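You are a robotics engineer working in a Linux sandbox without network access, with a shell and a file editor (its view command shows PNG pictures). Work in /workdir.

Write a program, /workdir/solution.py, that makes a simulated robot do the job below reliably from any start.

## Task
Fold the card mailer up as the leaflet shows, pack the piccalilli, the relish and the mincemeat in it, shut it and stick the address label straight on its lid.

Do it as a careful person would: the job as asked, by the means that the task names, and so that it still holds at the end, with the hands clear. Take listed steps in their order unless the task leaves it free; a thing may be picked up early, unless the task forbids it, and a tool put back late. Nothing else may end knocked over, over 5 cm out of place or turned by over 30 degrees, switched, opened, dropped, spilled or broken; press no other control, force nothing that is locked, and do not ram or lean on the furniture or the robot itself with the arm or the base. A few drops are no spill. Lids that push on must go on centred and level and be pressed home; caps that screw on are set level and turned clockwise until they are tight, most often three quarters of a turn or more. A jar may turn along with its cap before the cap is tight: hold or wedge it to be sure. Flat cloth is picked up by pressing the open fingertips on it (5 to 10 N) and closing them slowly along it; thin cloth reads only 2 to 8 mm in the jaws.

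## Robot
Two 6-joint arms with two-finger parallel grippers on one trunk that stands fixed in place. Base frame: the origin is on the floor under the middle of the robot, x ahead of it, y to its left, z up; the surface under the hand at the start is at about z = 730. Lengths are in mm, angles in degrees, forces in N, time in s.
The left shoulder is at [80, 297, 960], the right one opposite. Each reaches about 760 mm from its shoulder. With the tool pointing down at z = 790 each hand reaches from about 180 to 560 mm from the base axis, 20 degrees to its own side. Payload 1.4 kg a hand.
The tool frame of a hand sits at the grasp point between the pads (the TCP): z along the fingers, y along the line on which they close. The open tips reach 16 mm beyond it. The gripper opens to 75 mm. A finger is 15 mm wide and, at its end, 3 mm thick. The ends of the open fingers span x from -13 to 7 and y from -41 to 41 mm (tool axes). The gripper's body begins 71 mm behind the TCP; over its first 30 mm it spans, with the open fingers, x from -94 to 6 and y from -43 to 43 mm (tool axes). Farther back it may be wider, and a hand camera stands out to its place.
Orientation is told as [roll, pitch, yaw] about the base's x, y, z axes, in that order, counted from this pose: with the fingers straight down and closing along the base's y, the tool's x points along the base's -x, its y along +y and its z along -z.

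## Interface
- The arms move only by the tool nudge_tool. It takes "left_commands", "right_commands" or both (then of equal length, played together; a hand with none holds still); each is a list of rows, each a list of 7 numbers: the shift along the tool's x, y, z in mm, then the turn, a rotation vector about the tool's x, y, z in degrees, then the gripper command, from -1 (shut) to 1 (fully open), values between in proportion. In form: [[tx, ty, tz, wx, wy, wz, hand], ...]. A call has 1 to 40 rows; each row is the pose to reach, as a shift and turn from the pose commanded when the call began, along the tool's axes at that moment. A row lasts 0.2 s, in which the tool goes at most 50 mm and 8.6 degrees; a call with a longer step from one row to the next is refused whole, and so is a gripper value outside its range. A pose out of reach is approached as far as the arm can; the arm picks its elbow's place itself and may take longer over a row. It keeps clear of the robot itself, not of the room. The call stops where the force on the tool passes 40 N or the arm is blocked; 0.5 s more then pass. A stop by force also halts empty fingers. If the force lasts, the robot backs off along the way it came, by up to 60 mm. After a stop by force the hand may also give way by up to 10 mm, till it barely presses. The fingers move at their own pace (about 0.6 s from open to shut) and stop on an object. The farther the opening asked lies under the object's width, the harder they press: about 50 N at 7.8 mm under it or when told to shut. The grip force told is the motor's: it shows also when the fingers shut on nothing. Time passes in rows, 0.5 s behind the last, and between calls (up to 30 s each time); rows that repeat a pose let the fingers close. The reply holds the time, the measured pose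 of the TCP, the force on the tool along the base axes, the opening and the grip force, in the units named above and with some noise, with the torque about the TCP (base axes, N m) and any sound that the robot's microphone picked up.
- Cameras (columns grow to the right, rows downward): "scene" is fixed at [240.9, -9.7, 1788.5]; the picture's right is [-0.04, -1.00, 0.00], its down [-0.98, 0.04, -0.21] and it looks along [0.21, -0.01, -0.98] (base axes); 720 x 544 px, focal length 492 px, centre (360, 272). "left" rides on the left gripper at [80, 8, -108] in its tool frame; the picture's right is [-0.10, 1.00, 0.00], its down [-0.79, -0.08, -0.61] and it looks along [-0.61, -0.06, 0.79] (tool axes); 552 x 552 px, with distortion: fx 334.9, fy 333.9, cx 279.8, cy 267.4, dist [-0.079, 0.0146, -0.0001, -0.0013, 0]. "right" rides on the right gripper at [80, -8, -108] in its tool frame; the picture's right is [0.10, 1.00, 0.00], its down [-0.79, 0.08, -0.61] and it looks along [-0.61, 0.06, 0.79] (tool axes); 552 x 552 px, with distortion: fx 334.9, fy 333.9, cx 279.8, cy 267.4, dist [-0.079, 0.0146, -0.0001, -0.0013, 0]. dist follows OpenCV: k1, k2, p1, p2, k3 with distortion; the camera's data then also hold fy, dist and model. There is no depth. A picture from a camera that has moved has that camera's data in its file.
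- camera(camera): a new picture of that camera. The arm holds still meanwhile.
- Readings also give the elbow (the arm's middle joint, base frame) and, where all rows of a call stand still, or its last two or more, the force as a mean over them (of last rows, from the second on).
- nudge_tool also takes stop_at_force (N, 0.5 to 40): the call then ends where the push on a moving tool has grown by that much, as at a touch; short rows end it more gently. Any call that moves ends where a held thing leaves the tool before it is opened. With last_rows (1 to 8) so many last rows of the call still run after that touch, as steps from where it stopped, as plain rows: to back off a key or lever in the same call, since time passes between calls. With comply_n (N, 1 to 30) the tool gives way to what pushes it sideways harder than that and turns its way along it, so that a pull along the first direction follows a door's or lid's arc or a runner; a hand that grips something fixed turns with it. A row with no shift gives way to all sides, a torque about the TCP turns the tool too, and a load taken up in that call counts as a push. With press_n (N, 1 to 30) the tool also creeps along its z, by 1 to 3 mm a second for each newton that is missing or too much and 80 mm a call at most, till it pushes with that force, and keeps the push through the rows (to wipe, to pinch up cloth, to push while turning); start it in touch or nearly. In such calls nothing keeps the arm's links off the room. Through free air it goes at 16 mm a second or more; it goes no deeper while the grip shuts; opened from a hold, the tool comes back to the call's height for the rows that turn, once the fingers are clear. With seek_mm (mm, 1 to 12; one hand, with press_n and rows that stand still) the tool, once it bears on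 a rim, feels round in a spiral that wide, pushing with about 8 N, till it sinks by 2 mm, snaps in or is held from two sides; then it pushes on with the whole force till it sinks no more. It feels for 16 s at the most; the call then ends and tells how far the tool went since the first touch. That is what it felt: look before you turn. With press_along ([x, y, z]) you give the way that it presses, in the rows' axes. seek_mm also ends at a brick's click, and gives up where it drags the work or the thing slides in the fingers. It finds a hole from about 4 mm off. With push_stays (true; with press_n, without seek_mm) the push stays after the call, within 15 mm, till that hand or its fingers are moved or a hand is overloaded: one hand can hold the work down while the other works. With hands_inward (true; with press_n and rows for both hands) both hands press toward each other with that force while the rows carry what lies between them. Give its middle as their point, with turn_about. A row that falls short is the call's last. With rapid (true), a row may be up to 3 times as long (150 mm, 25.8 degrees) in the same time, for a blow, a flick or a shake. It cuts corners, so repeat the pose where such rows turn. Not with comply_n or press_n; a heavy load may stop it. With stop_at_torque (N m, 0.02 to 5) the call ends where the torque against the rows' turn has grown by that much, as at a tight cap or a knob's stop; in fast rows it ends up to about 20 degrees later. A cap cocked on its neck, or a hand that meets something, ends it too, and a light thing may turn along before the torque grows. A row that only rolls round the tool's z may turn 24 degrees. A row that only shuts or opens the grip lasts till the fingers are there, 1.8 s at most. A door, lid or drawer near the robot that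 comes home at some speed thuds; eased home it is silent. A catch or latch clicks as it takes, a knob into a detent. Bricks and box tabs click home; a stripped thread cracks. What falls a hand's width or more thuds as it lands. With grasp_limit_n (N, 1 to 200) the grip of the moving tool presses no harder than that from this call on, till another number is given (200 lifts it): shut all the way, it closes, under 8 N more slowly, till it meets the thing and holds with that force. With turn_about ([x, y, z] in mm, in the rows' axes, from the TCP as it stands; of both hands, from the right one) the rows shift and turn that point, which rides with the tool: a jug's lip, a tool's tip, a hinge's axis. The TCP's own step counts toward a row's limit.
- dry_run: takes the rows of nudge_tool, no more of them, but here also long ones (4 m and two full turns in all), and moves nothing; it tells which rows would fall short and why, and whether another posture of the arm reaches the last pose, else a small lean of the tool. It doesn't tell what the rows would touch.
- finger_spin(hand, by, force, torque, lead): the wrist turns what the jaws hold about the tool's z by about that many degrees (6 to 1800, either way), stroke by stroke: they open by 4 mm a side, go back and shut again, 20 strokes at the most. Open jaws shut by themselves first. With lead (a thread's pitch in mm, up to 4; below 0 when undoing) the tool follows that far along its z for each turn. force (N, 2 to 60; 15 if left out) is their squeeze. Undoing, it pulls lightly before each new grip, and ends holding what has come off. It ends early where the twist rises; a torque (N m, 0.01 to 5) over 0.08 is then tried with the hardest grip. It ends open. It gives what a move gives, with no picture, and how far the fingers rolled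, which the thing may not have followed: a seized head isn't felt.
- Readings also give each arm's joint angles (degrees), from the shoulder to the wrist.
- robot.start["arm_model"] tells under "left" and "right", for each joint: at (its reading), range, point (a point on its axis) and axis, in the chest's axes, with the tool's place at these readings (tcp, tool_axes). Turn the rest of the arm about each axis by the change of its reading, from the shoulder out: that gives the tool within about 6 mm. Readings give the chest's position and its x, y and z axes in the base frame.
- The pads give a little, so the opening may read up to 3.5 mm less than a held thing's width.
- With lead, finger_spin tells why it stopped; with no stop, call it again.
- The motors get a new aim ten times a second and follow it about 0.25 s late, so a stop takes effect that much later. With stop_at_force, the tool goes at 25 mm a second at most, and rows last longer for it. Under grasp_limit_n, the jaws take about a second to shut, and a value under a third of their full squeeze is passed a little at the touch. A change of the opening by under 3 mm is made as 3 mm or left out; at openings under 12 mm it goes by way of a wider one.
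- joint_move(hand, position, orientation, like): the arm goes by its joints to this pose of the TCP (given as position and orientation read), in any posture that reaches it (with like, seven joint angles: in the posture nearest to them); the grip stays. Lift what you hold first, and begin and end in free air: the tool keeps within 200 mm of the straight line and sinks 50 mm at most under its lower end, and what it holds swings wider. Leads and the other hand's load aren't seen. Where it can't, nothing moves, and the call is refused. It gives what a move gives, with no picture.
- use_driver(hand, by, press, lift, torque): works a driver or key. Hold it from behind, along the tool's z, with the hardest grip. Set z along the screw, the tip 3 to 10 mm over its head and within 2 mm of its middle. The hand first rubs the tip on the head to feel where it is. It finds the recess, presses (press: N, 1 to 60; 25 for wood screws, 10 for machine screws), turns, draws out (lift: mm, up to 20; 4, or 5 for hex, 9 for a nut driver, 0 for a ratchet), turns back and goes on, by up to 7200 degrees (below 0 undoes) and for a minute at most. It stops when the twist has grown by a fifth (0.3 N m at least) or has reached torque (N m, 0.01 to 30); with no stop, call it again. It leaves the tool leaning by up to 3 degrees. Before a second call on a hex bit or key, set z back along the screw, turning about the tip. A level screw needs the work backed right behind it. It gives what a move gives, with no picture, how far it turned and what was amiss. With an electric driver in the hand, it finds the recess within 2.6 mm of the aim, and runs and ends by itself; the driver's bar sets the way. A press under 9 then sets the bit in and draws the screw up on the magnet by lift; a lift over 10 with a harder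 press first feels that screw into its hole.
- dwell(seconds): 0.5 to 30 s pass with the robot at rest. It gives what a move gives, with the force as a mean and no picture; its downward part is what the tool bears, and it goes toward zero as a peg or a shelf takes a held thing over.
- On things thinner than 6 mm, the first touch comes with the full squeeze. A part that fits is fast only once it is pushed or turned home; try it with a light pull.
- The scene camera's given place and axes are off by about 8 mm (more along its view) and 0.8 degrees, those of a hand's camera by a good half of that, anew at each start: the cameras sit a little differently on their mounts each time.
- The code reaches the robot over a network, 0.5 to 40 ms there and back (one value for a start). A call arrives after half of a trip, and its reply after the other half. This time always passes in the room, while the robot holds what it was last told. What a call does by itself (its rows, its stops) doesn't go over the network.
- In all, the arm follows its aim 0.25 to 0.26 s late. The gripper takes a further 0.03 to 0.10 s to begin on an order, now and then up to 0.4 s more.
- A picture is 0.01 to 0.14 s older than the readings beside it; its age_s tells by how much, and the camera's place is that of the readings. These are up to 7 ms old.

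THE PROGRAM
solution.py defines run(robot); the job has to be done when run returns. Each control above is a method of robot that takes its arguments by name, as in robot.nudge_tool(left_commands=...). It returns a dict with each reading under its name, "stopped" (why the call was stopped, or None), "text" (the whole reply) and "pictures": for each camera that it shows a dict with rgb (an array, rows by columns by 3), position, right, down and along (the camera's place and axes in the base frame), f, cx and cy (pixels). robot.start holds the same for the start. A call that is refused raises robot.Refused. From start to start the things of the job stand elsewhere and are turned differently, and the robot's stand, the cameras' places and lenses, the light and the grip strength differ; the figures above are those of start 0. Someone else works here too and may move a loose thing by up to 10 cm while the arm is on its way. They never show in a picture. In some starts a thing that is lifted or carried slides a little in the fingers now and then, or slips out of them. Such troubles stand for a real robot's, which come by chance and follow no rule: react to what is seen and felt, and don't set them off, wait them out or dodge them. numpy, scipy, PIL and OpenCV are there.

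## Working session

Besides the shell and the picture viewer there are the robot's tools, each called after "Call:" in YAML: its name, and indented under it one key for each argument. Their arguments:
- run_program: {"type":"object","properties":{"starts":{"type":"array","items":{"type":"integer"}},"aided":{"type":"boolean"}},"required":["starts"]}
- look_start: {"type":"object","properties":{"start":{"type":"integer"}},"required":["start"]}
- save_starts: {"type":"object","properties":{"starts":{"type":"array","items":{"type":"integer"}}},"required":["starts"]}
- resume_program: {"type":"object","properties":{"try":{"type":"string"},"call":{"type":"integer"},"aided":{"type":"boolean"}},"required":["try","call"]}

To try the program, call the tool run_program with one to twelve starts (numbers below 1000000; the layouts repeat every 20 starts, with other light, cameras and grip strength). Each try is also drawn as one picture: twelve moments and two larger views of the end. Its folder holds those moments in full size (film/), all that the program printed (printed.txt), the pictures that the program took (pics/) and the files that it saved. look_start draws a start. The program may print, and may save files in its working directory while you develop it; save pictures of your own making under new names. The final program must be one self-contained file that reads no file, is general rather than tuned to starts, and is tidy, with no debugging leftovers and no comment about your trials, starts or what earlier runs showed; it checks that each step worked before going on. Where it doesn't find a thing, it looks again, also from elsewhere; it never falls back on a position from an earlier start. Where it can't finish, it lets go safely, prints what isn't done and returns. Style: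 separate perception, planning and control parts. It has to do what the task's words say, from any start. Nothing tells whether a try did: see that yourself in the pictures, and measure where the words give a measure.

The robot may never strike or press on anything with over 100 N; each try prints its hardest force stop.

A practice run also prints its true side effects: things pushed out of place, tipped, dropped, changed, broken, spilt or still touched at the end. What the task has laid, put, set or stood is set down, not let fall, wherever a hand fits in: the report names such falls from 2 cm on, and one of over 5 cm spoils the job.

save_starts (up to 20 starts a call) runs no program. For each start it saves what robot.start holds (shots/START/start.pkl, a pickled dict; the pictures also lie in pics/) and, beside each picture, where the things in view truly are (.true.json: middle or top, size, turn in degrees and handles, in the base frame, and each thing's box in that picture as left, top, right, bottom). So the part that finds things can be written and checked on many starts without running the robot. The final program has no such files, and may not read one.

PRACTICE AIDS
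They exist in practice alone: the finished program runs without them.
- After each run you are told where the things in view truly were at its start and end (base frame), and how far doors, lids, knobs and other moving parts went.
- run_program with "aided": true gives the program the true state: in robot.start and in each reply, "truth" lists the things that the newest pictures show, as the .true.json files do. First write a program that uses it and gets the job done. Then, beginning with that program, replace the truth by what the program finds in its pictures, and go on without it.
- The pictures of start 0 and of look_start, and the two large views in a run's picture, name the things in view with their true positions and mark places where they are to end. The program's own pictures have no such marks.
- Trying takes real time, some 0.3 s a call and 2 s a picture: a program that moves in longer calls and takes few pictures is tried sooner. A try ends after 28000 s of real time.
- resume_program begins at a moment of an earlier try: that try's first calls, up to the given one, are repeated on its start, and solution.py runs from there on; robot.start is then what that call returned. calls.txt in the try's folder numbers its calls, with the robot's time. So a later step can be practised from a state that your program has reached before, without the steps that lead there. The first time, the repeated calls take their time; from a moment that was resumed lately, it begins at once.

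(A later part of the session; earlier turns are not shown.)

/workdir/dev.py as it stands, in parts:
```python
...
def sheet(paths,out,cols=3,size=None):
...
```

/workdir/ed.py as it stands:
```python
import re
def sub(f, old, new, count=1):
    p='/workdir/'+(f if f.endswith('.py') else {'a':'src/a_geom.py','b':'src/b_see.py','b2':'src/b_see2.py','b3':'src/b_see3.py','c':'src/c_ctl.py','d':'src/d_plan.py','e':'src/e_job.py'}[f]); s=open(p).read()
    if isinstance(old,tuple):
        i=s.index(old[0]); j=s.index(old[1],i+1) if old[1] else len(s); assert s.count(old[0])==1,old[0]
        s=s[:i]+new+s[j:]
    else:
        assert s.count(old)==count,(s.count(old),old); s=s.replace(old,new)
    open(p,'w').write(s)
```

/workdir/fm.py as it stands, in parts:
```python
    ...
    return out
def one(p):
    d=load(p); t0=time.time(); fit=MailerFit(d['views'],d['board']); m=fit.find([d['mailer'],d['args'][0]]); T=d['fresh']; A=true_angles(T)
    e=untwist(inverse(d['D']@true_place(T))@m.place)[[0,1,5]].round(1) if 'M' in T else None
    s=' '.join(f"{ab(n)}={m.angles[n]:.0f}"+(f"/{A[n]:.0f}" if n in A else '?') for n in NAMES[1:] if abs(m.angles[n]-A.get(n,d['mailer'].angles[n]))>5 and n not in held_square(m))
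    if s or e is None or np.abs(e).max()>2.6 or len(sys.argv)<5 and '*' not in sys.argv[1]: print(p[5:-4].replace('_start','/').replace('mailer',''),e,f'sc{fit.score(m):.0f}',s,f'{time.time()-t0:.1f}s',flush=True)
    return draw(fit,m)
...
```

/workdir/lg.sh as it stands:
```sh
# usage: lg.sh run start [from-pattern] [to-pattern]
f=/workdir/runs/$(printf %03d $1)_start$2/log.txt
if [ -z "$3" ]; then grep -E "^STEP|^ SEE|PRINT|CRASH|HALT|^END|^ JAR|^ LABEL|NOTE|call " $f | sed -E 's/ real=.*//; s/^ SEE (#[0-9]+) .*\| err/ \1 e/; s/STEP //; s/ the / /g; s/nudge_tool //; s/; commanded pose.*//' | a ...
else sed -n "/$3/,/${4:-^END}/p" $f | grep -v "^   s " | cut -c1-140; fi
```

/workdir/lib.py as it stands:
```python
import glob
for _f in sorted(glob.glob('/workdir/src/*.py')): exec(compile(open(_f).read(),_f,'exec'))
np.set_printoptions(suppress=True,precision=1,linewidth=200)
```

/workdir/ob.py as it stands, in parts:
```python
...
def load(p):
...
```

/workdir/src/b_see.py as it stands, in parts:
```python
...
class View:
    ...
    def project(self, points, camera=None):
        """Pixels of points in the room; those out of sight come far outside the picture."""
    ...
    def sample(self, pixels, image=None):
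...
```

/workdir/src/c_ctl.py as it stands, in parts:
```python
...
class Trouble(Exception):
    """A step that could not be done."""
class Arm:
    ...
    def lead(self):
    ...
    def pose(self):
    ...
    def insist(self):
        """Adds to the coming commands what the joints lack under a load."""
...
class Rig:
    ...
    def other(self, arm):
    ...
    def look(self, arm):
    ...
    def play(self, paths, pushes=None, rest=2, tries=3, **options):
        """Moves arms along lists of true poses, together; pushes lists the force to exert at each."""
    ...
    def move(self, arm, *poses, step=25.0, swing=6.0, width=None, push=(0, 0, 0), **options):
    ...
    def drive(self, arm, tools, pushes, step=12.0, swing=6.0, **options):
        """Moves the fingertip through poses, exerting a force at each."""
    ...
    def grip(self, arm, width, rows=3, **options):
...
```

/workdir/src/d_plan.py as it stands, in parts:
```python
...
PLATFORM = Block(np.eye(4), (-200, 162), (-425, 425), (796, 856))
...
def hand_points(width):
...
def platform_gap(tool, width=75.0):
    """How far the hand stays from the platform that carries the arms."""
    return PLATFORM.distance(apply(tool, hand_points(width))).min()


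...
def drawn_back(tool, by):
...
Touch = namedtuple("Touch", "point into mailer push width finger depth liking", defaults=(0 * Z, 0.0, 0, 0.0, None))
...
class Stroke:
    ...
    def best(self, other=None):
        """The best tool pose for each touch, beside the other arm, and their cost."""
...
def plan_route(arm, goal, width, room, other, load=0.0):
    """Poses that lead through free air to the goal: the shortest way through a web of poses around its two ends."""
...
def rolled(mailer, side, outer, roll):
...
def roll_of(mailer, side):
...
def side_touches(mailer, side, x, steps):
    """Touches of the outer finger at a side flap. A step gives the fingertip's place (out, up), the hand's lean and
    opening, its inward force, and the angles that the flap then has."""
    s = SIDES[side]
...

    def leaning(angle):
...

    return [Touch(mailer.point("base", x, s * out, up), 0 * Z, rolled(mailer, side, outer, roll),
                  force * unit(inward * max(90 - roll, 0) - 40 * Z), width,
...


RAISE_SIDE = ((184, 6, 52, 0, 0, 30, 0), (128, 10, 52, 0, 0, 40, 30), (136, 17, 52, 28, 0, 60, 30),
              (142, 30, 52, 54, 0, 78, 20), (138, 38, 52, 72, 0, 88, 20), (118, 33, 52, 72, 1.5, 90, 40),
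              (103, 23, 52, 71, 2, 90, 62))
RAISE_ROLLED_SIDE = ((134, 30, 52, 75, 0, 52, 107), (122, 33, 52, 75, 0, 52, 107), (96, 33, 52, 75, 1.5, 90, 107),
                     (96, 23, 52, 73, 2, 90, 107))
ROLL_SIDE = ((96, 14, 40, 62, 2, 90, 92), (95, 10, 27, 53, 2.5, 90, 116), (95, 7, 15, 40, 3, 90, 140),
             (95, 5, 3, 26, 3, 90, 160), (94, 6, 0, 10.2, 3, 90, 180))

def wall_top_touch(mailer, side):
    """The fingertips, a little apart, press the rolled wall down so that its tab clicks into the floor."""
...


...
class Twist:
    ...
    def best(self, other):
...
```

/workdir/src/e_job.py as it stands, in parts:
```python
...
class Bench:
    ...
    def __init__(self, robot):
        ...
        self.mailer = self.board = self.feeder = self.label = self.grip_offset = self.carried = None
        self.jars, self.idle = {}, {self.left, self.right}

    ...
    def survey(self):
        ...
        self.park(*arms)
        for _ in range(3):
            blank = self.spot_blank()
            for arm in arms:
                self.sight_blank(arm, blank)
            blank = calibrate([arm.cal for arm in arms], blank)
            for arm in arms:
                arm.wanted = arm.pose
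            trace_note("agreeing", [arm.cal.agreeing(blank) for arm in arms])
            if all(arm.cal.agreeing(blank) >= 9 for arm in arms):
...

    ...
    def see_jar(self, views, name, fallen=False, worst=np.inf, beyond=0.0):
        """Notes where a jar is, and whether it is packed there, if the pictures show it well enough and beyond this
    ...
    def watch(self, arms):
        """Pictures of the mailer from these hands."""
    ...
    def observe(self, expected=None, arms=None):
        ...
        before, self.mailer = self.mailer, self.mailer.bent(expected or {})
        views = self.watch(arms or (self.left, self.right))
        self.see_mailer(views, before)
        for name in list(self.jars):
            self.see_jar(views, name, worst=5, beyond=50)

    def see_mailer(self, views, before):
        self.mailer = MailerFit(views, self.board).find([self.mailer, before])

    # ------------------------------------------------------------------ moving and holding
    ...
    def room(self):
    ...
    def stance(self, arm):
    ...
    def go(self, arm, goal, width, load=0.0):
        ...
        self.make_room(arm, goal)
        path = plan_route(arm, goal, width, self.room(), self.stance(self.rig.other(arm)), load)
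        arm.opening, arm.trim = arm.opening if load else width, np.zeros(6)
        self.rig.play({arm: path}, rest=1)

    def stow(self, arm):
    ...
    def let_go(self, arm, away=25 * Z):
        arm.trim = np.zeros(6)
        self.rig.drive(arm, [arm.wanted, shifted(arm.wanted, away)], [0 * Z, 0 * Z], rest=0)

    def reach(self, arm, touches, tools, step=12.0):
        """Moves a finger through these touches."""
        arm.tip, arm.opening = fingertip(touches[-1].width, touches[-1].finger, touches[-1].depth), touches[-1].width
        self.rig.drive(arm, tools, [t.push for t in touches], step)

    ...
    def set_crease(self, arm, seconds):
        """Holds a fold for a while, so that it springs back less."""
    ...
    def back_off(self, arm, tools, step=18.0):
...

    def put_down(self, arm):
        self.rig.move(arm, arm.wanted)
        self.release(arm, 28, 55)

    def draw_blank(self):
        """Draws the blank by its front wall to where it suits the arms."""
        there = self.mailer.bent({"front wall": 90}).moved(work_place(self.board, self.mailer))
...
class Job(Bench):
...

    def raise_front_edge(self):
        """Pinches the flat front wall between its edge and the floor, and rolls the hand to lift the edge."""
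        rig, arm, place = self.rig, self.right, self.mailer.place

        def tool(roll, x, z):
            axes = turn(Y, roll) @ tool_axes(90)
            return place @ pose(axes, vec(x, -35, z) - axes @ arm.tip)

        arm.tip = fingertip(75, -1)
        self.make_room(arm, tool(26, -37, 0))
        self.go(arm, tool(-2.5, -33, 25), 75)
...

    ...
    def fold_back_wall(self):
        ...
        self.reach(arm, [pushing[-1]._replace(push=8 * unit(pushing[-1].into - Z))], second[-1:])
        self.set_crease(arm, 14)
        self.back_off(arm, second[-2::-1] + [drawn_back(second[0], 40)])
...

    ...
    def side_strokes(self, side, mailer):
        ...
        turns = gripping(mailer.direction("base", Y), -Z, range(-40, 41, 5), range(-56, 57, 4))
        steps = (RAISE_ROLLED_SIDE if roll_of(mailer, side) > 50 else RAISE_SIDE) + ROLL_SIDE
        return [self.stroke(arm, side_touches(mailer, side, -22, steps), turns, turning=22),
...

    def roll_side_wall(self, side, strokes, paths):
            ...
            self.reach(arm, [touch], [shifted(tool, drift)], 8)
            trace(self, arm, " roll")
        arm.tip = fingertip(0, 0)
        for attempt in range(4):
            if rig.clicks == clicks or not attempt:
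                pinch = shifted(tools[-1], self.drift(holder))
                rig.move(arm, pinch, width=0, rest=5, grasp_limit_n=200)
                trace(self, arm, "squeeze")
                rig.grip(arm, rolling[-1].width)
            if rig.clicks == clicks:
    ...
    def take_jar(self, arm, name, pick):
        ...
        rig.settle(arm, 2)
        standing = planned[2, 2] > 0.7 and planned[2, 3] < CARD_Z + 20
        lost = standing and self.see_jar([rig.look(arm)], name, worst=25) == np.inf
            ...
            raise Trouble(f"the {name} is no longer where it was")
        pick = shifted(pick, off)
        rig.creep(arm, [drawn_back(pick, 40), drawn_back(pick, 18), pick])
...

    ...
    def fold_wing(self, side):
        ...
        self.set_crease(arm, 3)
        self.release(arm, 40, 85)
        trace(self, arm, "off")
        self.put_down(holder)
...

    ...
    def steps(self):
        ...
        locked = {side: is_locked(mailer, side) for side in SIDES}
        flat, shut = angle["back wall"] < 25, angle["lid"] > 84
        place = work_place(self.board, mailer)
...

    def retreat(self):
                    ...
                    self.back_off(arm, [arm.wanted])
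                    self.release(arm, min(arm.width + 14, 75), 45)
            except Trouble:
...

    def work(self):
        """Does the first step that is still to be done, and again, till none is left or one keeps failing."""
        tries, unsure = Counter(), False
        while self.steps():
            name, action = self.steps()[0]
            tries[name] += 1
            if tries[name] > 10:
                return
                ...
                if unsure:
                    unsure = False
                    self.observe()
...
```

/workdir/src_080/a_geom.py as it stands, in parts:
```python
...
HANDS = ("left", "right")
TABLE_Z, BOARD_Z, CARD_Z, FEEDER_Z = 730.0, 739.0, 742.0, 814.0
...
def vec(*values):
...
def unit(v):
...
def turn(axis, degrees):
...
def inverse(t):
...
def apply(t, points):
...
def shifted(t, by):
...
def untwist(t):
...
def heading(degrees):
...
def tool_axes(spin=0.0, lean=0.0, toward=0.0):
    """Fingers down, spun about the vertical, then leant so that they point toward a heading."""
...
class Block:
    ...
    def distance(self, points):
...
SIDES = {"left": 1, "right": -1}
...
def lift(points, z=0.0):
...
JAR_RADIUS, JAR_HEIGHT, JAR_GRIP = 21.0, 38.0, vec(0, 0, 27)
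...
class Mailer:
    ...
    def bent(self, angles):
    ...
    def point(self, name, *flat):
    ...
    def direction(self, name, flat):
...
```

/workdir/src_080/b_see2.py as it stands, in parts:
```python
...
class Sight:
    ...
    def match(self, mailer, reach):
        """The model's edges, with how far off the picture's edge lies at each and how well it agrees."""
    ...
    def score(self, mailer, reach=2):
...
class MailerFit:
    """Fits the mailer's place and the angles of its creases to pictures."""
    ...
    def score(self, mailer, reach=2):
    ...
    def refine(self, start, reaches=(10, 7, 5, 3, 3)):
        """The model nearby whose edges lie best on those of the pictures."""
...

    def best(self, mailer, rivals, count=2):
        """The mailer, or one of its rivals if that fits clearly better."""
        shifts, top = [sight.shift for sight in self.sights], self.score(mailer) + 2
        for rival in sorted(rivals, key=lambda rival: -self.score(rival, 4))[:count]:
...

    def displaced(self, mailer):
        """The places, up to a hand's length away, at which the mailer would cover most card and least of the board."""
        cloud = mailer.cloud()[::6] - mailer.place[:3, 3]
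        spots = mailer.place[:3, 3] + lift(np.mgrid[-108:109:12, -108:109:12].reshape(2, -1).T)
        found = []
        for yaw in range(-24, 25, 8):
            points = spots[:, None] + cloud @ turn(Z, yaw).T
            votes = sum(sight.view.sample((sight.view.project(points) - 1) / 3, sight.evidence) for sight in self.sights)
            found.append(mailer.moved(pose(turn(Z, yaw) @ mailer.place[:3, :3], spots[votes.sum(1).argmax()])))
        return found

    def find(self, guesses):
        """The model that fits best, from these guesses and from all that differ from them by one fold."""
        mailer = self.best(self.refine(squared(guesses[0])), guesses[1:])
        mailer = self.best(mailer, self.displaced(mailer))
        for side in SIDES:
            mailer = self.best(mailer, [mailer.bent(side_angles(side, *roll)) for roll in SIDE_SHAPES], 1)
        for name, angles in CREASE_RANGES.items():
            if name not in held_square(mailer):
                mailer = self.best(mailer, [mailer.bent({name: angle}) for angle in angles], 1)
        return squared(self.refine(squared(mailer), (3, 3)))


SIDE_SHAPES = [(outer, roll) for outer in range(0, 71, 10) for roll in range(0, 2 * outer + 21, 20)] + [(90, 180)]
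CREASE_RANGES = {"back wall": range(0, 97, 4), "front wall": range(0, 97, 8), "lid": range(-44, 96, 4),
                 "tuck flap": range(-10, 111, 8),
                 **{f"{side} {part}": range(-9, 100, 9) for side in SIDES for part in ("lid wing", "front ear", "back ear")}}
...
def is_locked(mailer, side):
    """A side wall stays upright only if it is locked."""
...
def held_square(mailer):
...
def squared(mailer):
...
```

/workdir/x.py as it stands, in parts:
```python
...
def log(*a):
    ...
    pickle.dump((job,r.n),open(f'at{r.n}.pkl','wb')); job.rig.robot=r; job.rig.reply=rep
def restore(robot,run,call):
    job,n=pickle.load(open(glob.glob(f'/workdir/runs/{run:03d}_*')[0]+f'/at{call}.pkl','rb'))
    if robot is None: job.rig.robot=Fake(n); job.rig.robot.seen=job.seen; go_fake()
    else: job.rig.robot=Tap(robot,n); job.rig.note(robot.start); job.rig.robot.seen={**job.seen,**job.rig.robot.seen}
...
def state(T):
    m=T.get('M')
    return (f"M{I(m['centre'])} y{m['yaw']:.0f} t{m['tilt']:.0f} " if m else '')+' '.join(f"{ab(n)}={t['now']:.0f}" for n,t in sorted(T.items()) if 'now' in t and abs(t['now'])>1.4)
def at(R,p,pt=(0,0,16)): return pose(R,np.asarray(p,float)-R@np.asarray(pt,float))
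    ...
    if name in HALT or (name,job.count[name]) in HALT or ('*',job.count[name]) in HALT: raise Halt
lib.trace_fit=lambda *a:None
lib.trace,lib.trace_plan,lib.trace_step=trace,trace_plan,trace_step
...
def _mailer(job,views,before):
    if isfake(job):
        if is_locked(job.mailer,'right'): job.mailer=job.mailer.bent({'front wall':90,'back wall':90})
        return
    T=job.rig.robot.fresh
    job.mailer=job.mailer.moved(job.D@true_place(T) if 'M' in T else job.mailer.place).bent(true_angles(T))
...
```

View /workdir/v/s.png

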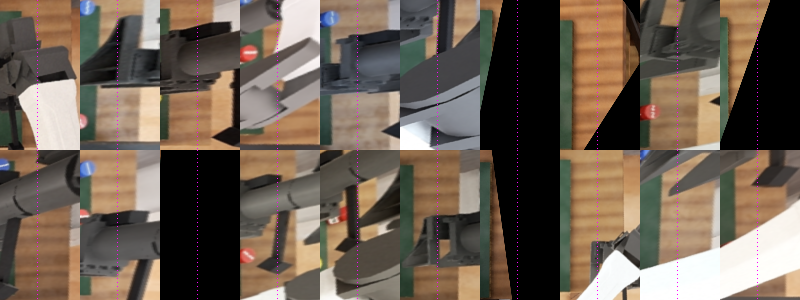

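```bash
cd /workdir && python - <<'E'
from ed import sub
sub('e',('        standing = planned[2, 2]','        pick = shifted(pick, off)'),'''        standing, view = planned[2, 2] > 0.7 and planned[2, 3] < CARD_Z + 20, rig.look(arm)
        lost = standing and self.see_jar([view], name, worst=25) == np.inf
        moved = apply(self.jars.get(name, planned), JAR_GRIP) - apply(planned, JAR_GRIP)
        sight = unit(planned[:3, 3] - view.pose[:3, 3])
        off = (moved - sight * (moved @ sight)) * (1, 1, 0)
        if lost or np.linalg.norm(moved) > 22 or np.linalg.norm(off) > 14:
            raise Trouble(f"the {name} is no longer where it was")
''')
sub('b2',('    def displaced','        for side in SIDES:\n            mailer = self.best'),'''    def displaced(self, mailer):
        """For each turn, the place up to a hand's length away at which the mailer would cover most card and least board."""
        cloud = mailer.cloud()[::8] - mailer.place[:3, 3]
        spots = mailer.place[:3, 3] + lift(np.mgrid[-132:133:12, -132:133:12].reshape(2, -1).T)
        found = []
        for yaw in range(-64, 65, 8):
            points = spots[:, None] + cloud @ turn(Z, yaw).T
            votes = sum(sight.view.sample((sight.view.project(points) - 1) / 3, sight.evidence) for sight in self.sights)
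            found.append(mailer.moved(pose(turn(Z, yaw) @ mailer.place[:3, :3], spots[votes.sum(1).argmax()])))
        return found

    def agreement(self, mailer):
        """The share of the model's edges that the pictures have too."""
        return np.mean(np.concatenate([sight.match(mailer, 2)[-1] > 0.2 for sight in self.sights] + [np.zeros(5)]))

    def find(self, guesses):
        """The model that fits best, from these guesses and from all that differ from them by their place or by one fold."""
        likeliest = squared(guesses[0])
        mailer = self.best(self.refine(likeliest), guesses[1:])
        for guess in (likeliest, *guesses[1:]):
            mailer = self.best(mailer, self.displaced(guess), 3)
        mailer = self.best(mailer, [likeliest.moved(shifted(mailer.place, 9 * heading(h))) for h in range(0, 360, 90)], 4)
''')
sub('fm.py',"f'sc{fit.score(m):.0f}'","f'sc{fit.score(m):.0f} ag{fit.agreement(m):.2f}'")
sub('fm.py',"if s or e is None","AG.append(fit.agreement(m))\n    if s or e is None or AG[-1]<.6")
sub('fm.py',"def one(p):","AG=[]\ndef one(p):")
sub('fm.py',"    sheet(","    print(len(AG),np.percentile(AG,[0,5,25,50,100]).round(2).tolist()); sheet(")
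sub('fm.py',">5 and n not in",">7 and n not in")
E
export OMP_NUM_THREADS=1; (python fm.py 'runs/080_start2*/mailer*' > v/a.txt &  python fm.py 'runs/080_start3*/mailer*' > v/b.txt; wait); cut -c1-150 v/a.txt v/b.txt
```

```text
080/20/0272 [-2.7  0.2  0.1] sc1247 ag0.90  1.6s
080/20/0582 [ 0.2 -0.9  0.4] sc807 ag0.91 rlw=99/91 1.6s
080/24/0218 [-1.5  1.2 -0.3] sc1342 ag0.92 rbe=61? 2.0s
080/24/0313 [-0.1 -0.1  0.6] sc1273 ag0.89 rbe=62/75 rwt=54/31 rin=63/73 2.0s
080/24/0354 [ 62.9 -10.4   0.6] sc566 ag0.44 fw=45/69 bw=2/75 lid=-14/-73 rbe=90/80 row=65/52 rwt=18/7 rin=19/72 2.0s
080/24/0382 [48.2  0.  -0.7] sc691 ag0.33 fw=99/67 lid=-14/1 lfe=100/84 lbe=-4/90 llw=11/1 low=35/4 lwt=41/1 lin=42/1 rfe=1/89 rlw=100? row=37/45 rin=
080/24/0416 [ 77.4  11.1 -17.3] sc661 ag0.25 fw=20/67 lid=-21/1 lfe=100/84 llw=42/1 low=67/4 lwt=37/1 lin=37/1 rin=10/70 2.0s
080/24/0419 [49.6 10.6  1. ] sc617 ag0.28 fw=78/67 lfe=33/84 lbe=37/90 llw=19? low=62/4 lwt=11/1 lin=11/1 rfe=45/89 rwt=1/10 rin=0/70 2.0s
080/24/0421 [48.8 11.4  0.5] sc628 ag0.29 fw=78/67 lfe=32/84 lbe=36/90 low=72/4 rfe=46/89 row=24/45 rwt=18/10 rin=19/70 2.1s
44 [0.25, 0.29, 0.87, 0.93, 0.98]
080/36/0315 [-0.4  0.6 -0.4] sc1141 ag0.85 tf=54/1 2.0s
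080/36/0562 [-1.7  3.6 -0.2] sc473 ag0.80  0.8s
080/36/0659 [-0.4 -0.2 -0. ] sc613 ag0.84 lid=90/71 tf=82/99 rlw=-9/88 1.5s
080/36/0685 [-0.7  0.6  0. ] sc627 ag0.86 lid=92/71 tf=81/99 llw=63/92 rlw=-11/88 1.4s
080/36/0711 [-0.9  1.1  0. ] sc612 ag0.86 lid=92/71 tf=80/99 rlw=-12/88 1.4s
080/36/0737 [-0.8  0.1 -0. ] sc623 ag0.86 lid=93/71 tf=80/99 llw=63/92 rlw=-13/88 1.4s
080/37/0197 [-1.4 -0.   0.2] sc1321 ag0.98 low=2? 1.9s
080/37/0300 [-0.1 -0.1  0.5] sc1159 ag0.86 low=1? 1.5s
080/37/0315 [-1.2 35.4  0.2] sc1104 ag0.50 bw=98/88 lid=-2/10 lfe=11/91 lbe=81/68 llw=99/-1 rfe=26? rbe=-7? rlw=60/-64 row=41? rwt=43/81 1.8s
080/37/0339 [-1.8 33.5  0.2] sc1080 ag0.48 bw=97/89 lid=-1/10 lfe=10/91 lbe=99/68 llw=99/-1 rbe=-6/89 rlw=60/-64 rwt=47/81 1.8s
65 [0.48, 0.76, 0.87, 0.93, 0.99]
```

```bash
cd /workdir && python - <<'E'
from ed import sub
sub('b2','''    def best(self, mailer, rivals, count=2):
        """The mailer, or one of its rivals if that fits clearly better."""
        shifts, top = [sight.shift for sight in self.sights], self.score(mailer) + 2''','''    def best(self, mailer, rivals, count=2, lead=2):
        """The mailer, or one of its rivals if that fits better by this lead."""
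        shifts, top = [sight.shift for sight in self.sights], self.score(mailer) + lead''')
sub('b2','''        for name, angles in CREASE_RANGES.items():
            if name not in held_square(mailer):
                mailer = self.best(mailer, [mailer.bent({name: angle}) for angle in angles], 1)
''','''        if likeliest.angles["tuck flap"] > 30:
            mailer = self.best(mailer, [likeliest.moved(mailer.place).bent({"lid": lid, "tuck flap": 135 - lid / 2})
                                        for lid in range(54, 91, 6)], 3)
        for name, angles in CREASE_RANGES.items():
            if name not in held_square(mailer):
                untouched = all(abs(guess.angles[name] - mailer.angles[name]) < 6 for guess in guesses)
                mailer = self.best(mailer, [mailer.bent({name: angle}) for angle in angles], 1, 6 if untouched else 2)
''')
sub('e',('        views = self.watch(arms or','        for name in list(self.jars):'),'''        for _ in range(3):
            views = self.watch(arms or (self.left, self.right))
            if self.see_mailer(views, before):
                break
        else:
            raise Trouble("the mailer cannot be made out")
''')
sub('e','''        self.mailer = MailerFit(views, self.board).find([self.mailer, before])
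''','''        fit = MailerFit(views, self.board)
        found = fit.find([self.mailer, before.moved(self.mailer.place)])
        plain = fit.agreement(found) > 0.6
        trace_fit(fit.agreement(found))
        self.mailer = found if plain else self.mailer.moved(found.place)
        return plain
''')
sub('x.py','''        if is_locked(job.mailer,'right'): job.mailer=job.mailer.bent({'front wall':90,'back wall':90})
        return
''','''        if is_locked(job.mailer,'right'): job.mailer=job.mailer.bent({'front wall':90,'back wall':90})
        return True
''')
sub('x.py',"lib.trace_fit=lambda *a:None","lib.trace_fit=lambda a: a>.75 or log(' NOTE agreement',round(a,2))")
# ---- moves that fall short
sub('e','''        path = plan_route(arm, goal, width, self.room(), self.stance(self.rig.other(arm)), load)
        arm.opening, arm.trim = arm.opening if load else width, np.zeros(6)
        self.rig.play({arm: path}, rest=1)
''','''        for _ in range(3):
            path = plan_route(arm, goal, width, self.room(), self.stance(self.rig.other(arm)), load)
            arm.opening, arm.trim = arm.opening if load else width, np.zeros(6)
            if self.rig.play({arm: path}, rest=1) or np.linalg.norm(untwist(inverse(arm.wanted) @ goal)) < 12:
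                return
            self.rig.move(arm, shifted(arm.wanted, vec(12, 8 * arm.side, 12)))
        raise Trouble(f"the {arm.hand} hand is held up on its way")
''')
sub('e','''        arm.trim = np.zeros(6)
        self.rig.drive(arm, tools, np.zeros((len(tools), 3)), step, rest=0)

    def release(self, arm, width, back):
        self.rig.grip(arm, width, rows=1, grasp_limit_n=200)
        self.back_off(arm, [drawn_back(arm.wanted, back)])
''','''        """Leaves the work through these poses, shunning the platform; upward, if that way is barred."""
        arm.trim = np.zeros(6)
        tools = [shifted(tool, max(24 - platform_gap(tool, arm.opening), 0) * X) for tool in tools]
        if not self.rig.drive(arm, tools, np.zeros((len(tools), 3)), step, rest=0):
            self.rig.move(arm, shifted(arm.wanted, vec(10, 0, max(tools[-1][2, 3] - arm.wanted[2, 3], 10))))

    def release(self, arm, width, back):
        """Opens the fingers, wider than what they hold in any case, and draws them back."""
        self.rig.grip(arm, min(max(width, round(arm.width) + 14), 75), rows=1, grasp_limit_n=200)
        self.back_off(arm, [drawn_back(arm.wanted, back / 2), drawn_back(arm.wanted, back)])
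''')
sub('d','''    return PLATFORM.distance(apply(tool, hand_points(width))).min()
''','''    points = apply(tool, hand_points(width))
    gaps = PLATFORM.distance(points)
    return np.where(gaps > 0, gaps, points[:, 0] - PLATFORM.frame[0, 3] - PLATFORM.half[0]).min()
''')
sub('e','''    def put_down(self, arm):
        self.rig.move(arm, arm.wanted)
''','''    def put_down(self, arm):
        """Lets go of a wall, once the hand no longer strains against it."""
        drift = self.drift(arm)
        self.rig.move(arm, shifted(arm.wanted, drift))
        self.mailer = self.mailer.moved(shifted(self.mailer.place, drift))
''')
sub('e','''        self.release(arm, 40, 85)
''','''        self.rig.move(arm, shifted(arm.wanted, self.mailer.direction("lid", 15 * Z)), width=70, step=5, rest=1)
        self.release(arm, 70, 85)
''')
sub('e','''                    self.release(arm, min(arm.width + 14, 75), 45)''','''                    self.release(arm, 0, 45)''')
sub('e','angle["lid"] > 84','angle["lid"] > 82')
E
grep -n "class Block" -A22 src/a_geom.py | grep -A5 "def distance"; export OMP_NUM_THREADS=1; python fm.py 'runs/080_start36/mailer0[36]*' 'runs/080_start20/mailer0[56]*'| cut -c1-150; grep -h "  off" runs/0{79,80}_*/log.txt | grep -E "w4[0-9] .*lw=" | cut -c1-100
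```

```text
102-    def distance(self, points):
103-        d = np.abs((points - self.frame[:3, 3]) @ self.frame[:3, :3]) - self.half
104-        return np.sqrt(np.sum(np.maximum(d, 0) ** 2, -1)) + np.minimum(d.max(-1), 0)
105-
106-    def edges(self, spacing):
107-        axes = [np.linspace(-h, h, int(2 * h / spacing) + 2) for h in self.half]
080/36/0659 [-0.4 -0.2 -0. ] sc613 ag0.84 lid=90/71 tf=82/99 rlw=-9/88 1.6s
080/36/0685 [-0.7  0.7  0. ] sc617 ag0.86 lid=92/71 tf=81/99 rlw=-11/88 1.6s
080/20/0582 [ 0.2 -1.   0.4] sc796 ag0.90 tf=101? 1.6s
14 [0.84, 0.85, 0.89, 0.9, 0.99]
  off t=984 l 88,121,135 m 8,1,1 F -1,0,0 w40 bw=89 llw=92
  off t=1048 r 91,-123,135 m 9,-3,3 F -2,0,0 w40 bw=89 rlw=92
  off t=970 l 82,118,143 m 0,0,3 F 0,0,-1 w40 M384,-6,741 y-85 t1 bw=89 fw=88 llw=90 lid=-22
  off t=1034 r 90,-113,151 m 5,0,5 F -1,0,0 w40 M391,43,740 y-92 bw=89 fw=89 rlw=91
  off t=1089 l 89,120,142 m 7,3,2 F -1,-1,0 w40 bw=89 llw=92
  off t=1152 r 94,-123,142 m 10,-6,3 F -1,1,-1 w40 bw=89 rlw=91
  off t=1250 l 84,117,145 m 7,0,3 F -1,0,0 w40 M379,2,740 bw=89 llw=92
  off t=1313 r 58,-88,132 m -22,30,-8 F 3,-12,6 w44 M395,35,748 y-96 t7 fw=91 low=89 lid=-28 rlw=110
  off t=759 r 9,-97,67 m 5,0,3 F -2,0,2 w44 M424,-6,749 y-171 lbe=68 rlw=-57 rwt=81
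```

```bash
cd /workdir && python - <<'E'
from ed import sub
sub('d',('    return [Touch(mailer.point("base", x, s * out, up)','def wall_top_touch'),'''    return [Touch(mailer.point("base", x, s * out, up), 0 * Z, rolled(mailer, side, outer, roll), push * inward - press * Z, width,
                  s, 0.0, leaning(lean)) for out, up, lean, width, push, press, outer, roll in steps]


ROLL_FLAT_SIDE = ((184, 6, 52, 0, 0, 0, 30, 0), (128, 10, 52, 0, 0, 0, 40, 30), (136, 17, 52, 28, 0, 0, 60, 30),
                  (142, 30, 52, 54, 0, 0, 78, 20), (138, 38, 52, 72, 0, 0, 88, 20), (118, 33, 52, 72, 1.2, 0.9, 90, 40),
                  (103, 23, 52, 71, 1.1, 1.6, 90, 62), (97, 14, 40, 62, 0, 2, 90, 92), (96, 10, 27, 53, 0, 2.5, 90, 116))
ROLL_BENT_SIDE = ((146, 34, 52, 75, 0, 0, 52, 107), (128, 36, 52, 75, 0, 0, 52, 107), (110, 35, 52, 75, 2, 0, 70, 107),
                  (95, 34, 48, 75, 4, 0, 90, 107), (95, 32, 34, 60, 4, 0, 90, 107), (95, 28, 24, 46, 3, 1, 90, 110),
                  (95, 17, 20, 44, 1, 2, 90, 122))
CLOSE_SIDE = ((95, 7, 15, 40, 0, 3, 90, 140), (95, 5, 3, 26, 0, 3, 90, 160), (94, 6, 0, 10.2, 0, 3, 90, 180))


''')
sub('d','''opening, its inward force, and the angles''','''opening, its force (inward, downward), and the angles''')
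sub('e','(RAISE_ROLLED_SIDE if roll_of(mailer, side) > 50 else RAISE_SIDE) + ROLL_SIDE','(ROLL_BENT_SIDE if roll_of(mailer, side) > 50 else ROLL_FLAT_SIDE) + CLOSE_SIDE')
sub('e','''            trace(self, arm, " roll")
''','''            trace(self, arm, " roll")
            if arm.width > touch.width + 8:
                raise Trouble("the flap is caught between the fingers")
            if np.linalg.norm(touch.push[:2]) > 1.5:
                arm.insist()
            else:
                arm.trim = arm.trim / 2
''')
sub('e','''        self.set_crease(arm, 14)''','''        self.set_crease(arm, 30)''')
sub('e','''    def raise_front_edge(self):
        """Pinches the flat front wall between its edge and the floor, and rolls the hand to lift the edge."""
        rig, arm, place = self.rig, self.right, self.mailer.place

        def tool(roll, x, z):
            axes = turn(Y, roll) @ tool_axes(90)
            return place @ pose(axes, vec(x, -35, z) - axes @ arm.tip)
''','''    def raise_front_edge(self):
        """Pinches the flat front wall between its edge and the floor, and rolls the hand to lift the edge."""
        rig, arm, place = self.rig, self.right, self.mailer.place
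        y = 35 if place[1, 3] < -70 else -35
        dip = 1.5 * ((self.tries["raise the front edge"] - 1) % 4)

        def tool(roll, x, z):
            axes = turn(Y, roll - dip) @ tool_axes(90)
            return place @ pose(axes, vec(x, y, z) - axes @ arm.tip)
''')
sub('e','''        self.jars, self.idle = {}, {self.left, self.right}''','''        self.jars, self.idle, self.tries = {}, {self.left, self.right}, Counter()''')
sub('e','''        tries, unsure = Counter(), False''','''        unsure = False''')
sub('e','''            tries[name] += 1
            if tries[name] > 10:''','''            self.tries[name] += 1
            if self.tries[name] > 12:''')
sub('x.py','''def restore(robot,run,call):
    job,n=pickle.load(open(glob.glob(f'/workdir/runs/{run:03d}_*')[0]+f'/at{call}.pkl','rb'))
''','''def restore(robot,run,call,start='*'):
    job,n=pickle.load(open(glob.glob(f'/workdir/runs/{run:03d}_*start{start}')[0]+f'/at{call}.pkl','rb'))
    job.tries=Counter(); job.count=Counter()
    for a in job.rig.arms.values(): a.casts=getattr(a,'casts',[np.ones(3)])
''')
E
cat > solution.py <<'E'
import sys; sys.path.insert(0,'/workdir')
from x import *
def run(robot):
    HALT.update({('fold the right wall',3),'lean the lid back'}); finish(restore(robot,80,313,24))
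E
python ob.py 'runs/0[78][09]_start*/held_label*.pkl' 300 5 >/dev/null; for f in runs/079_start3 runs/080_start20; do grep ^END $f/log.txt | grep -oE "M[-0-9,]+ y[-0-9]+|\('[-0-9,]+', [-0-9.]+, [0-9]+\)\]"; done
```

```text
M383,38,740 y-93
('386,15,794', -93.0, 3)]
M382,39,740 y-92
('381,27,793', -88.0, 3)]
```

View /workdir/v/s.png

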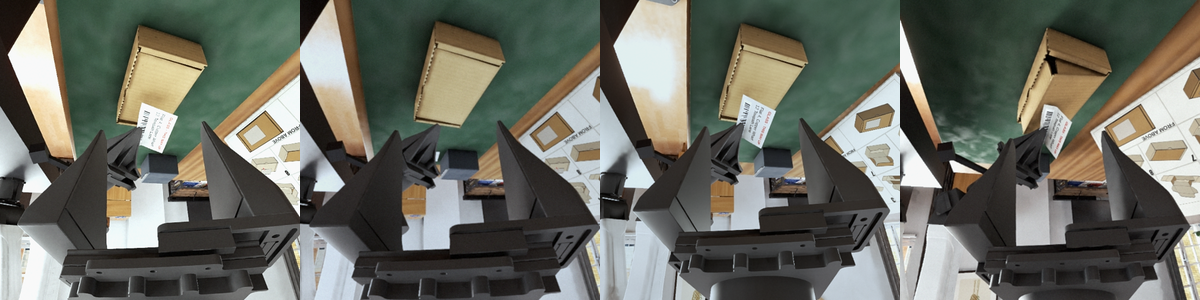

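Call:
resume_program:
  try: "080_start24"
  call: 313
  aided: true

```text
start 24: the program ran to its end; ended at 936 s after 99 calls; force stops 0; side effects: none; picture: runs/084_start24/film.png
truly, at the start (base frame, mm): card mailer middle [308.0, -75.0, 740.0], turned -90.0 degrees; piccalilli middle [305.0, 192.0, 758.0], turned 137.0 degrees; card mailer inside top [312.0, -75.0, 742.0], turned -90.0 degrees; relish middle [237.0, 204.0, 758.0], turned -174.0 degrees; mincemeat middle [543.0, 289.0, 758.0], turned -180.0 degrees; address label middle [424.0, -410.0, 814.0], turned -90.0 degrees; card mailer left inner wall middle [309.0, 101.0, 740.0], turned to -0.0 degrees (shut 90.0, open 0.0); card mailer left wall top middle [309.0, 72.0, 740.0], turned to -0.0 degrees (shut 90.0, open 0.0); card mailer left outer wall middle [308.0, 42.0, 740.0], turned to 0.0 degrees (shut 90.0, open 0.0); card mailer left back ear middle [385.0, 34.0, 740.0], turned to 0.0 degrees (shut 90.0, open 0.0); card mailer right outer wall middle [308.0, -193.0, 740.0], turned to 0.0 degrees (shut 90.0, open 0.0); card mailer left front ear middle [232.0, 35.0, 740.0], turned to -0.0 degrees (shut 90.0, open 0.0); card mailer right front ear middle [232.0, -185.0, 740.0], turned to -0.0 degrees (shut 90.0, open 0.0); card mailer right wall top middle [308.0, -223.0, 740.0], turned to -0.0 degrees (shut 90.0, open 0.0); card mailer left lid wing middle [464.0, 23.0, 740.0], turned to 0.0 degrees (shut 90.0, open 0.0); card mailer right back ear middle [385.0, -185.0, 740.0], turned to 0.0 degrees (shut 90.0, open 0.0)
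truly, at the end (base frame, mm): card mailer middle [352.0, -3.0, 740.0], turned -91.0 degrees; piccalilli middle [493.0, 219.0, 758.0], turned 147.0 degrees; card mailer inside top [356.0, -3.0, 742.0], turned -91.0 degrees; relish middle [340.0, 266.0, 758.0], turned -104.0 degrees; mincemeat middle [543.0, 289.0, 758.0], turned -180.0 degrees; address label middle [424.0, -410.0, 814.0], turned -90.0 degrees; card mailer right lid wing middle [418.0, -102.0, 843.0], turned to 7.2 degrees (shut 90.0, open 0.0); card mailer tuck flap middle [432.0, -4.0, 914.0], turned to -0.0 degrees (shut 90.0, open 0.0); card mailer left lid wing middle [422.0, 95.0, 843.0], turned to -0.4 degrees (shut 90.0, open 0.0); card mailer right inner wall middle [351.0, -116.0, 795.0], turned to 73.8 degrees (shut 90.0, open 0.0); card mailer lid middle [421.0, -4.0, 842.0], turned to 1.9 degrees (shut 90.0, open 0.0); card mailer right wall top middle [351.0, -136.0, 778.0], turned to 32.3 degrees (shut 90.0, open 0.0); card mailer right front ear middle [318.0, -90.0, 769.0], turned to 89.9 degrees (shut 90.0, open 0.0); card mailer right back ear middle [386.0, -97.0, 769.0], turned to 72.6 degrees (shut 90.0, open 0.0); card mailer right outer wall middle [351.0, -114.0, 757.0], turned to 39.4 degrees (shut 90.0, open 0.0); card mailer left front ear middle [319.0, 86.0, 769.0], turned to 87.3 degrees (shut 90.0, open 0.0)
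truly, parts that move: card mailer left inner wall turns from 90 (shut) to 0 (open) degrees: -0 at the start, -0 to 1.1 on the way, 1 at the end; card mailer left wall top turns from 90 (shut) to 0 (open) degrees: -0 at the start, -0.2 to 1.3 on the way, 1.1 at the end; card mailer left outer wall turns from 90 (shut) to 0 (open) degrees: 0 at the start, -0.4 to 4.4 on the way, 0.9 at the end; card mailer left back ear turns from 90 (shut) to 0 (open) degrees: 0 at the start, -6.4 to 155.5 on the way, 89.7 at the end; card mailer right outer wall turns from 90 (shut) to 0 (open) degrees: 0 at the start, 0 to 90.6 on the way, 39.4 at the end; card mailer left front ear turns from 90 (shut) to 0 (open) degrees: -0 at the start, -1.8 to 151.6 on the way, 87.3 at the end; card mailer right front ear turns from 90 (shut) to 0 (open) degrees: -0 at the start, -1.8 to 161.4 on the way, 89.9 at the end; card mailer right wall top turns from 90 (shut) to 0 (open) degrees: -0 at the start, -0 to 62.3 on the way, 32.3 at the end
```

```bash
cd /workdir && sh lg.sh 84 24 "STEP" | sed -E 's/ real=.*//; s/; the commanded.*//; s/nudge_tool//; s/t=[0-9]+ //; s/ M[-0-9,]+//' | grep -v "carry\|JAR\|plan" | cut -c1-100 | head -44
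```

```text
STEP fold the right wall #313 t=758
  took l -49,60,22 m 3,0,3 F 0,-1,-2 w2 y-91 t1 bw=78 fw=89 lbe=90 lfe=87 lid=2 rfe=90
   roll r -19,-105,43 m -2,7,8 F 1,2,-3 w75 rbe=84 row=75
   roll r -20,-95,33 m -3,2,-1 F 1,2,-1 w75 rbe=88 row=87
   roll r -16,-93,35 m 1,3,3 F 1,2,-1 w60 y-89 rbe=89 rfe=91 row=89 rwt=30
   roll r -10,-96,30 m 7,1,2 F 0,0,-1 w46 rbe=86 rin=80 row=81 rwt=34
   roll r -9,-93,23 m 8,4,6 F 1,-1,-6 w43 rbe=95 rin=103 row=88 rwt=21
   roll r -18,-100,6 m 0,-4,-1 F 0,-1,-3 w40 rbe=89 rin=109 row=89 rwt=44
   roll r -18,-91,8 m 0,5,3 F 1,-1,-5 w25 rin=114 rwt=46
  squeeze r -16,-86,8 m 0,1,2 F 0,0,-2 w8 y-88 rbe=90 rfe=90 rin=124 row=90 rwt=56
  rub r -16,-84,10 m 1,3,4 F 1,0,-7 w11 y-89 rin=122 rwt=54
  squeeze r -17,-86,10 m -1,2,4 F 1,0,-3 w8 rin=123 rwt=56
   call 334  stopped in row 9 (right hand): the held thing left the tool
   call 338  stopped in row 11 (right hand): the held thing left the tool
  rub r -20,-91,4 m -4,-3,-2 F 0,0,-3 w10 y-90 rin=120 rwt=58
  squeeze r -20,-91,3 m -3,2,-3 F 0,-1,2 w8 rin=121
  rub r -18,-86,7 m 0,8,1 F 0,-1,-4 w10 y-89 rin=120
  squeeze r -19,-87,6 m -1,3,0 F 0,0,0 w8 y-90 rin=118 rwt=61
  rub r -19,-83,7 m -1,6,1 F 0,-1,-4 w10 y-89 rin=120 rwt=59
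  released r -30,-88,68 m 4,1,-1 F -1,0,1 w30 rbe=79 rin=74 row=52 rwt=32
  pressed r -10,-86,58 m 1,0,2 F 0,0,-13 w4 rbe=75 rin=86 row=41 rwt=35
 SEE #362 y-90 t0 lfe=87 lid=2 rbe=74 rfe=90 rin=74 rlw=7 row=42 rw| err -1,0,1 rwt~52 rin~53
STEP fold the right wall #362 t=846
  took l -49,59,20 m 2,-1,1 F 0,0,0 w2 y-90 t1
   roll r -20,-102,41 m -3,7,6 F 1,1,-1 w75 rbe=85 row=76
   roll r -17,-92,35 m 0,2,1 F 0,1,0 w75 rbe=89 row=89
   roll r -16,-92,36 m 1,3,4 F 1,2,-1 w60 y-89 rbe=91 rfe=91 row=90 rwt=31
   roll r -11,-95,30 m 6,0,2 F 0,1,-2 w46 rbe=87 rin=79 row=82 rwt=35
   roll r -10,-94,19 m 7,0,2 F 0,-1,-4 w43 rbe=88 rin=103 row=86 rwt=28
   roll r -18,-99,4 m -2,-4,-3 F 0,-1,-2 w40 rbe=89 rin=108 row=89 rwt=45
   call 377  stopped in row 3 (right hand): the held thing left the tool
   roll r -19,-91,5 m -3,4,0 F 1,-1,-4 w25 rin=113 row=90 rwt=47
  squeeze r -18,-85,7 m 0,1,1 F 0,0,-1 w8 t1 rbe=90 rfe=90 rin=123 rwt=56
   call 384  stopped in row 22 (right hand): the held thing left the tool
  rub r -20,-85,7 m -2,1,1 F 0,0,-5 w8 t0 rin=121 rwt=58
  squeeze r -20,-85,6 m -2,2,0 F 0,0,0 w8 rwt=59
  rub r -20,-87,5 m -2,0,-1 F 0,0,-3 w11 y-90 rin=120 rwt=58
  squeeze r -20,-87,3 m -1,2,-3 F 0,-1,2 w8 rin=121
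  rub r -20,-87,4 m 0,2,-2 F 0,-1,-3 w10 rin=120 rwt=59
  squeeze r -21,-88,4 m 0,1,-2 F 0,-1,2 w8 rwt=60
  rub r -21,-86,3 m -1,3,-3 F 0,-1,-2 w10 y-91 rwt=59
  released r -32,-88,67 m 6,1,-1 F -1,0,1 w30 t1 fw=90 rbe=80 rin=75 rlw=7 row=54 rwt=33
  pressed r -13,-85,60 m 3,2,3 F 0,0,-13 w4 t0 rbe=73 rin=86 row=39 rwt=35
 SEE #412 y-91 t0 lfe=87 lid=2 rbe=73 rfe=90 rin=74 rlw=7 row=39 rw| err -1,0,1 rbe~80 row~48 rwt~56
```

```bash
cd /workdir && python - <<'E'
from ed import sub
sub('e',('''        for attempt in range(4):
            if rig.clicks == clicks or not attempt:''','''        self.release(arm, 30, 65)'''),'''        self.lock_side_wall(arm, tools[-1], rolling[-1].width, clicks)
''')
sub('e','''    def fold_first_side(self):''','''    def lock_side_wall(self, arm, tool, width, clicks):
        """Squeezes the rolled wall shut and strokes it downward, ever more firmly, till its tab clicks into the floor."""
        rig = self.rig
        for firmness in (0, 0, 8, 12, 16):
            pinch = shifted(tool, self.drift(rig.other(arm)))
            rig.move(arm, pinch, width=0, rest=5, grasp_limit_n=200)
            trace(self, arm, "squeeze")
            rig.grip(arm, width)
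            if rig.clicks == clicks and firmness:
                rig.drive(arm, [shifted(pinch, 16 * Z)], [3 * Z], 5)
                rig.grip(arm, 0, rows=6, grasp_limit_n=firmness)
                rig.drive(arm, [shifted(pinch, 6 * Z)], [-2 * firmness * Z], 2, rest=3)
                trace(self, arm, "firm")
                rig.move(arm, arm.wanted)
                rig.grip(arm, width)
            elif rig.clicks == clicks:
                rig.drive(arm, [shifted(pinch, 20 * Z), pinch] * 2, [3 * Z, -4 * Z] * 2, 5, rest=2)
                trace(self, arm, "rub")
            if rig.clicks > clicks:
                break

    def fold_first_side(self):''')
E
sed -i "s/('fold the right wall',3)/('fold the right wall',2)/" solution.py; cat > st.sh <<'E'
# usage: st.sh run start from [to]
sh /workdir/lg.sh $1 $2 "$3" "$4" | sed -E 's/ real=.*//; s/; the commanded.*//; s/nudge_tool//; s/ t=[0-9]+//; s/ M[-0-9,]+//' | cut -c1-110
E
```

```text
(no output)
```

Call:
resume_program:
  try: "080_start24"
  call: 313
  aided: true

```text
start 24: the program ran to its end; ended at 873 s after 64 calls; force stops 0; side effects: none; picture: runs/085_start24/film.png
truly, at the start (base frame, mm): card mailer middle [308.0, -75.0, 740.0], turned -90.0 degrees; piccalilli middle [305.0, 192.0, 758.0], turned 137.0 degrees; card mailer inside top [312.0, -75.0, 742.0], turned -90.0 degrees; relish middle [237.0, 204.0, 758.0], turned -174.0 degrees; mincemeat middle [543.0, 289.0, 758.0], turned -180.0 degrees; address label middle [424.0, -410.0, 814.0], turned -90.0 degrees; card mailer left inner wall middle [309.0, 101.0, 740.0], turned to -0.0 degrees (shut 90.0, open 0.0); card mailer left wall top middle [309.0, 72.0, 740.0], turned to -0.0 degrees (shut 90.0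, open 0.0); card mailer left outer wall middle [308.0, 42.0, 740.0], turned to 0.0 degrees (shut 90.0, open 0.0); card mailer left back ear middle [385.0, 34.0, 740.0], turned to 0.0 degrees (shut 90.0, open 0.0); card mailer right outer wall middle [308.0, -193.0, 740.0], turned to 0.0 degrees (shut 90.0, open 0.0); card mailer left front ear middle [232.0, 35.0, 740.0], turned to -0.0 degrees (shut 90.0, open 0.0); card mailer right front ear middle [232.0, -185.0, 740.0], turned to -0.0 degrees (shut 90.0, open 0.0); card mailer right wall top middle [308.0, -223.0, 740.0], turned to -0.0 degrees (shut 90.0, open 0.0); card mailer left lid wing middle [464.0, 23.0, 740.0], turned to 0.0 degrees (shut 90.0, open 0.0); card mailer right back ear middle [385.0, -185.0, 740.0], turned to 0.0 degrees (shut 90.0, open 0.0)
truly, at the end (base frame, mm): card mailer middle [359.0, 0.0, 740.0], turned -90.0 degrees; piccalilli middle [493.0, 219.0, 758.0], turned 147.0 degrees; card mailer inside top [363.0, 0.0, 742.0], turned -90.0 degrees; relish middle [340.0, 266.0, 758.0], turned -104.0 degrees; mincemeat middle [543.0, 289.0, 758.0], turned -180.0 degrees; address label middle [424.0, -410.0, 814.0], turned -90.0 degrees; card mailer right lid wing middle [423.0, -98.0, 843.0], turned to 7.2 degrees (shut 90.0, open 0.0); card mailer tuck flap middle [434.0, 1.0, 914.0], turned to -0.0 degrees (shut 90.0, open 0.0); card mailer left lid wing middle [425.0, 99.0, 843.0], turned to -0.4 degrees (shut 90.0, open 0.0); card mailer right inner wall middle [359.0, -102.0, 798.0], turned to 73.6 degrees (shut 90.0, open 0.0); card mailer right wall top middle [359.0, -126.0, 784.0], turned to 34.0 degrees (shut 90.0, open 0.0); card mailer lid middle [425.0, 1.0, 842.0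], turned to 2.1 degrees (shut 90.0, open 0.0); card mailer right front ear middle [325.0, -88.0, 769.0], turned to 89.6 degrees (shut 90.0, open 0.0); card mailer right back ear middle [393.0, -92.0, 769.0], turned to 78.3 degrees (shut 90.0, open 0.0); card mailer right outer wall middle [359.0, -108.0, 761.0], turned to 49.3 degrees (shut 90.0, open 0.0); card mailer left front ear middle [324.0, 88.0, 769.0], turned to 87.3 degrees (shut 90.0, open 0.0)
truly, parts that move: card mailer left inner wall turns from 90 (shut) to 0 (open) degrees: -0 at the start, -0 to 1.1 on the way, 1 at the end; card mailer left wall top turns from 90 (shut) to 0 (open) degrees: -0 at the start, -0 to 1.2 on the way, 1.1 at the end; card mailer left outer wall turns from 90 (shut) to 0 (open) degrees: 0 at the start, 0 to 3.2 on the way, 0.7 at the end; card mailer left back ear turns from 90 (shut) to 0 (open) degrees: 0 at the start, 0 to 89.8 on the way, 89.7 at the end; card mailer right outer wall turns from 90 (shut) to 0 (open) degrees: 0 at the start, 0 to 90.5 on the way, 49.3 at the end; card mailer left front ear turns from 90 (shut) to 0 (open) degrees: -0 at the start, -0 to 87.4 on the way, 87.3 at the end; card mailer right front ear turns from 90 (shut) to 0 (open) degrees: -0 at the start, -0 to 91.2 on the way, 89.6 at the end; card mailer right wall top turns from 90 (shut) to 0 (open) degrees: -0 at the start, -0 to 62.3 on the way, 34 at the end
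```

```bash
cd /workdir && sh st.sh 85 24 squeeze | head -30
```

```text
  squeeze r -15,-84,9 m 2,1,3 F 0,0,-2 w8 rbe=90 rfe=90 rin=123 rwt=56
  rub r -16,-84,11 m 1,2,5 F 1,0,-7 w10 y-89 rin=122 rwt=55
  squeeze r -17,-85,10 m -1,2,4 F 1,0,-3 w8 rin=123 rwt=57
   call 334  stopped in row 12 (right hand): the held thing left the tool
  rub r -21,-92,5 m -5,-5,-1 F 0,1,-4 w10 y-90 rin=120 rwt=59
  squeeze r -22,-92,4 m -3,2,-2 F 0,0,1 w8 rin=121 rwt=58
   call 341  stopped in row 2 (right hand): the held thing left the tool
  firm r -20,-88,8 m -1,6,-4 F 0,-1,-13 w9 rin=119 rwt=60
  squeeze r -22,-89,7 m -4,2,1 F 0,0,-1 w8 rwt=61
  firm r -22,-87,12 m -3,4,0 F 0,-1,-24 w9 rwt=60
  squeeze r -21,-87,14 m -2,1,8 F 1,0,-6 w8 rin=121 rwt=59
  firm r -22,-86,14 m -2,3,2 F 1,-1,-32 w9 rin=118 rwt=62
  released r -32,-85,76 m 4,3,2 F 0,0,0 w30 rbe=79 rin=74 row=51 rwt=34
  pressed r -11,-85,58 m 0,0,1 F 0,0,-12 w6 rbe=78 rin=83 row=49 rwt=36
 SEE #377 y-90 t0 lfe=87 lid=2 rbe=78 rfe=90 rin=74 rlw=7 row=49 rwt=34 | err -1,1,1 rbe~87 rwt~53 rin~56
 JAR #377 picc 504,196,739  fit 1 err 10,-19,0 
STEP fold the right wall #377
HALT
END #377
```

```bash
cd /workdir && python - <<'E'
from ed import sub
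sub('x.py',"""' '.join(f"{ab(n)}={t['now']:.0f}" for n,t in sorted(T.items()) if 'now' in t and abs(t['now'])>1.4)""","""' '.join(f"{ab(n)}={t:.0f}" for n,t in sorted(true_angles(T).items()) if abs(t)>1.4)""")
E
cat > solution.py <<'E'
import sys; sys.path.insert(0,'/workdir')
from x import *
import x
def run(robot):
    n=[0]
    def tr(job,a,s=''):
        x.trace(job,a,s)
        if s=='squeeze':
            for h in HANDS: cv2.imwrite(f'sq_{h}.png',job.rig.look(job.rig.arms[h]).rgb[:,:,::-1])
        if s=='rub': raise Halt
    lib.trace=tr
    finish(restore(robot,80,313,24))
E
```

```text
(no output)
```

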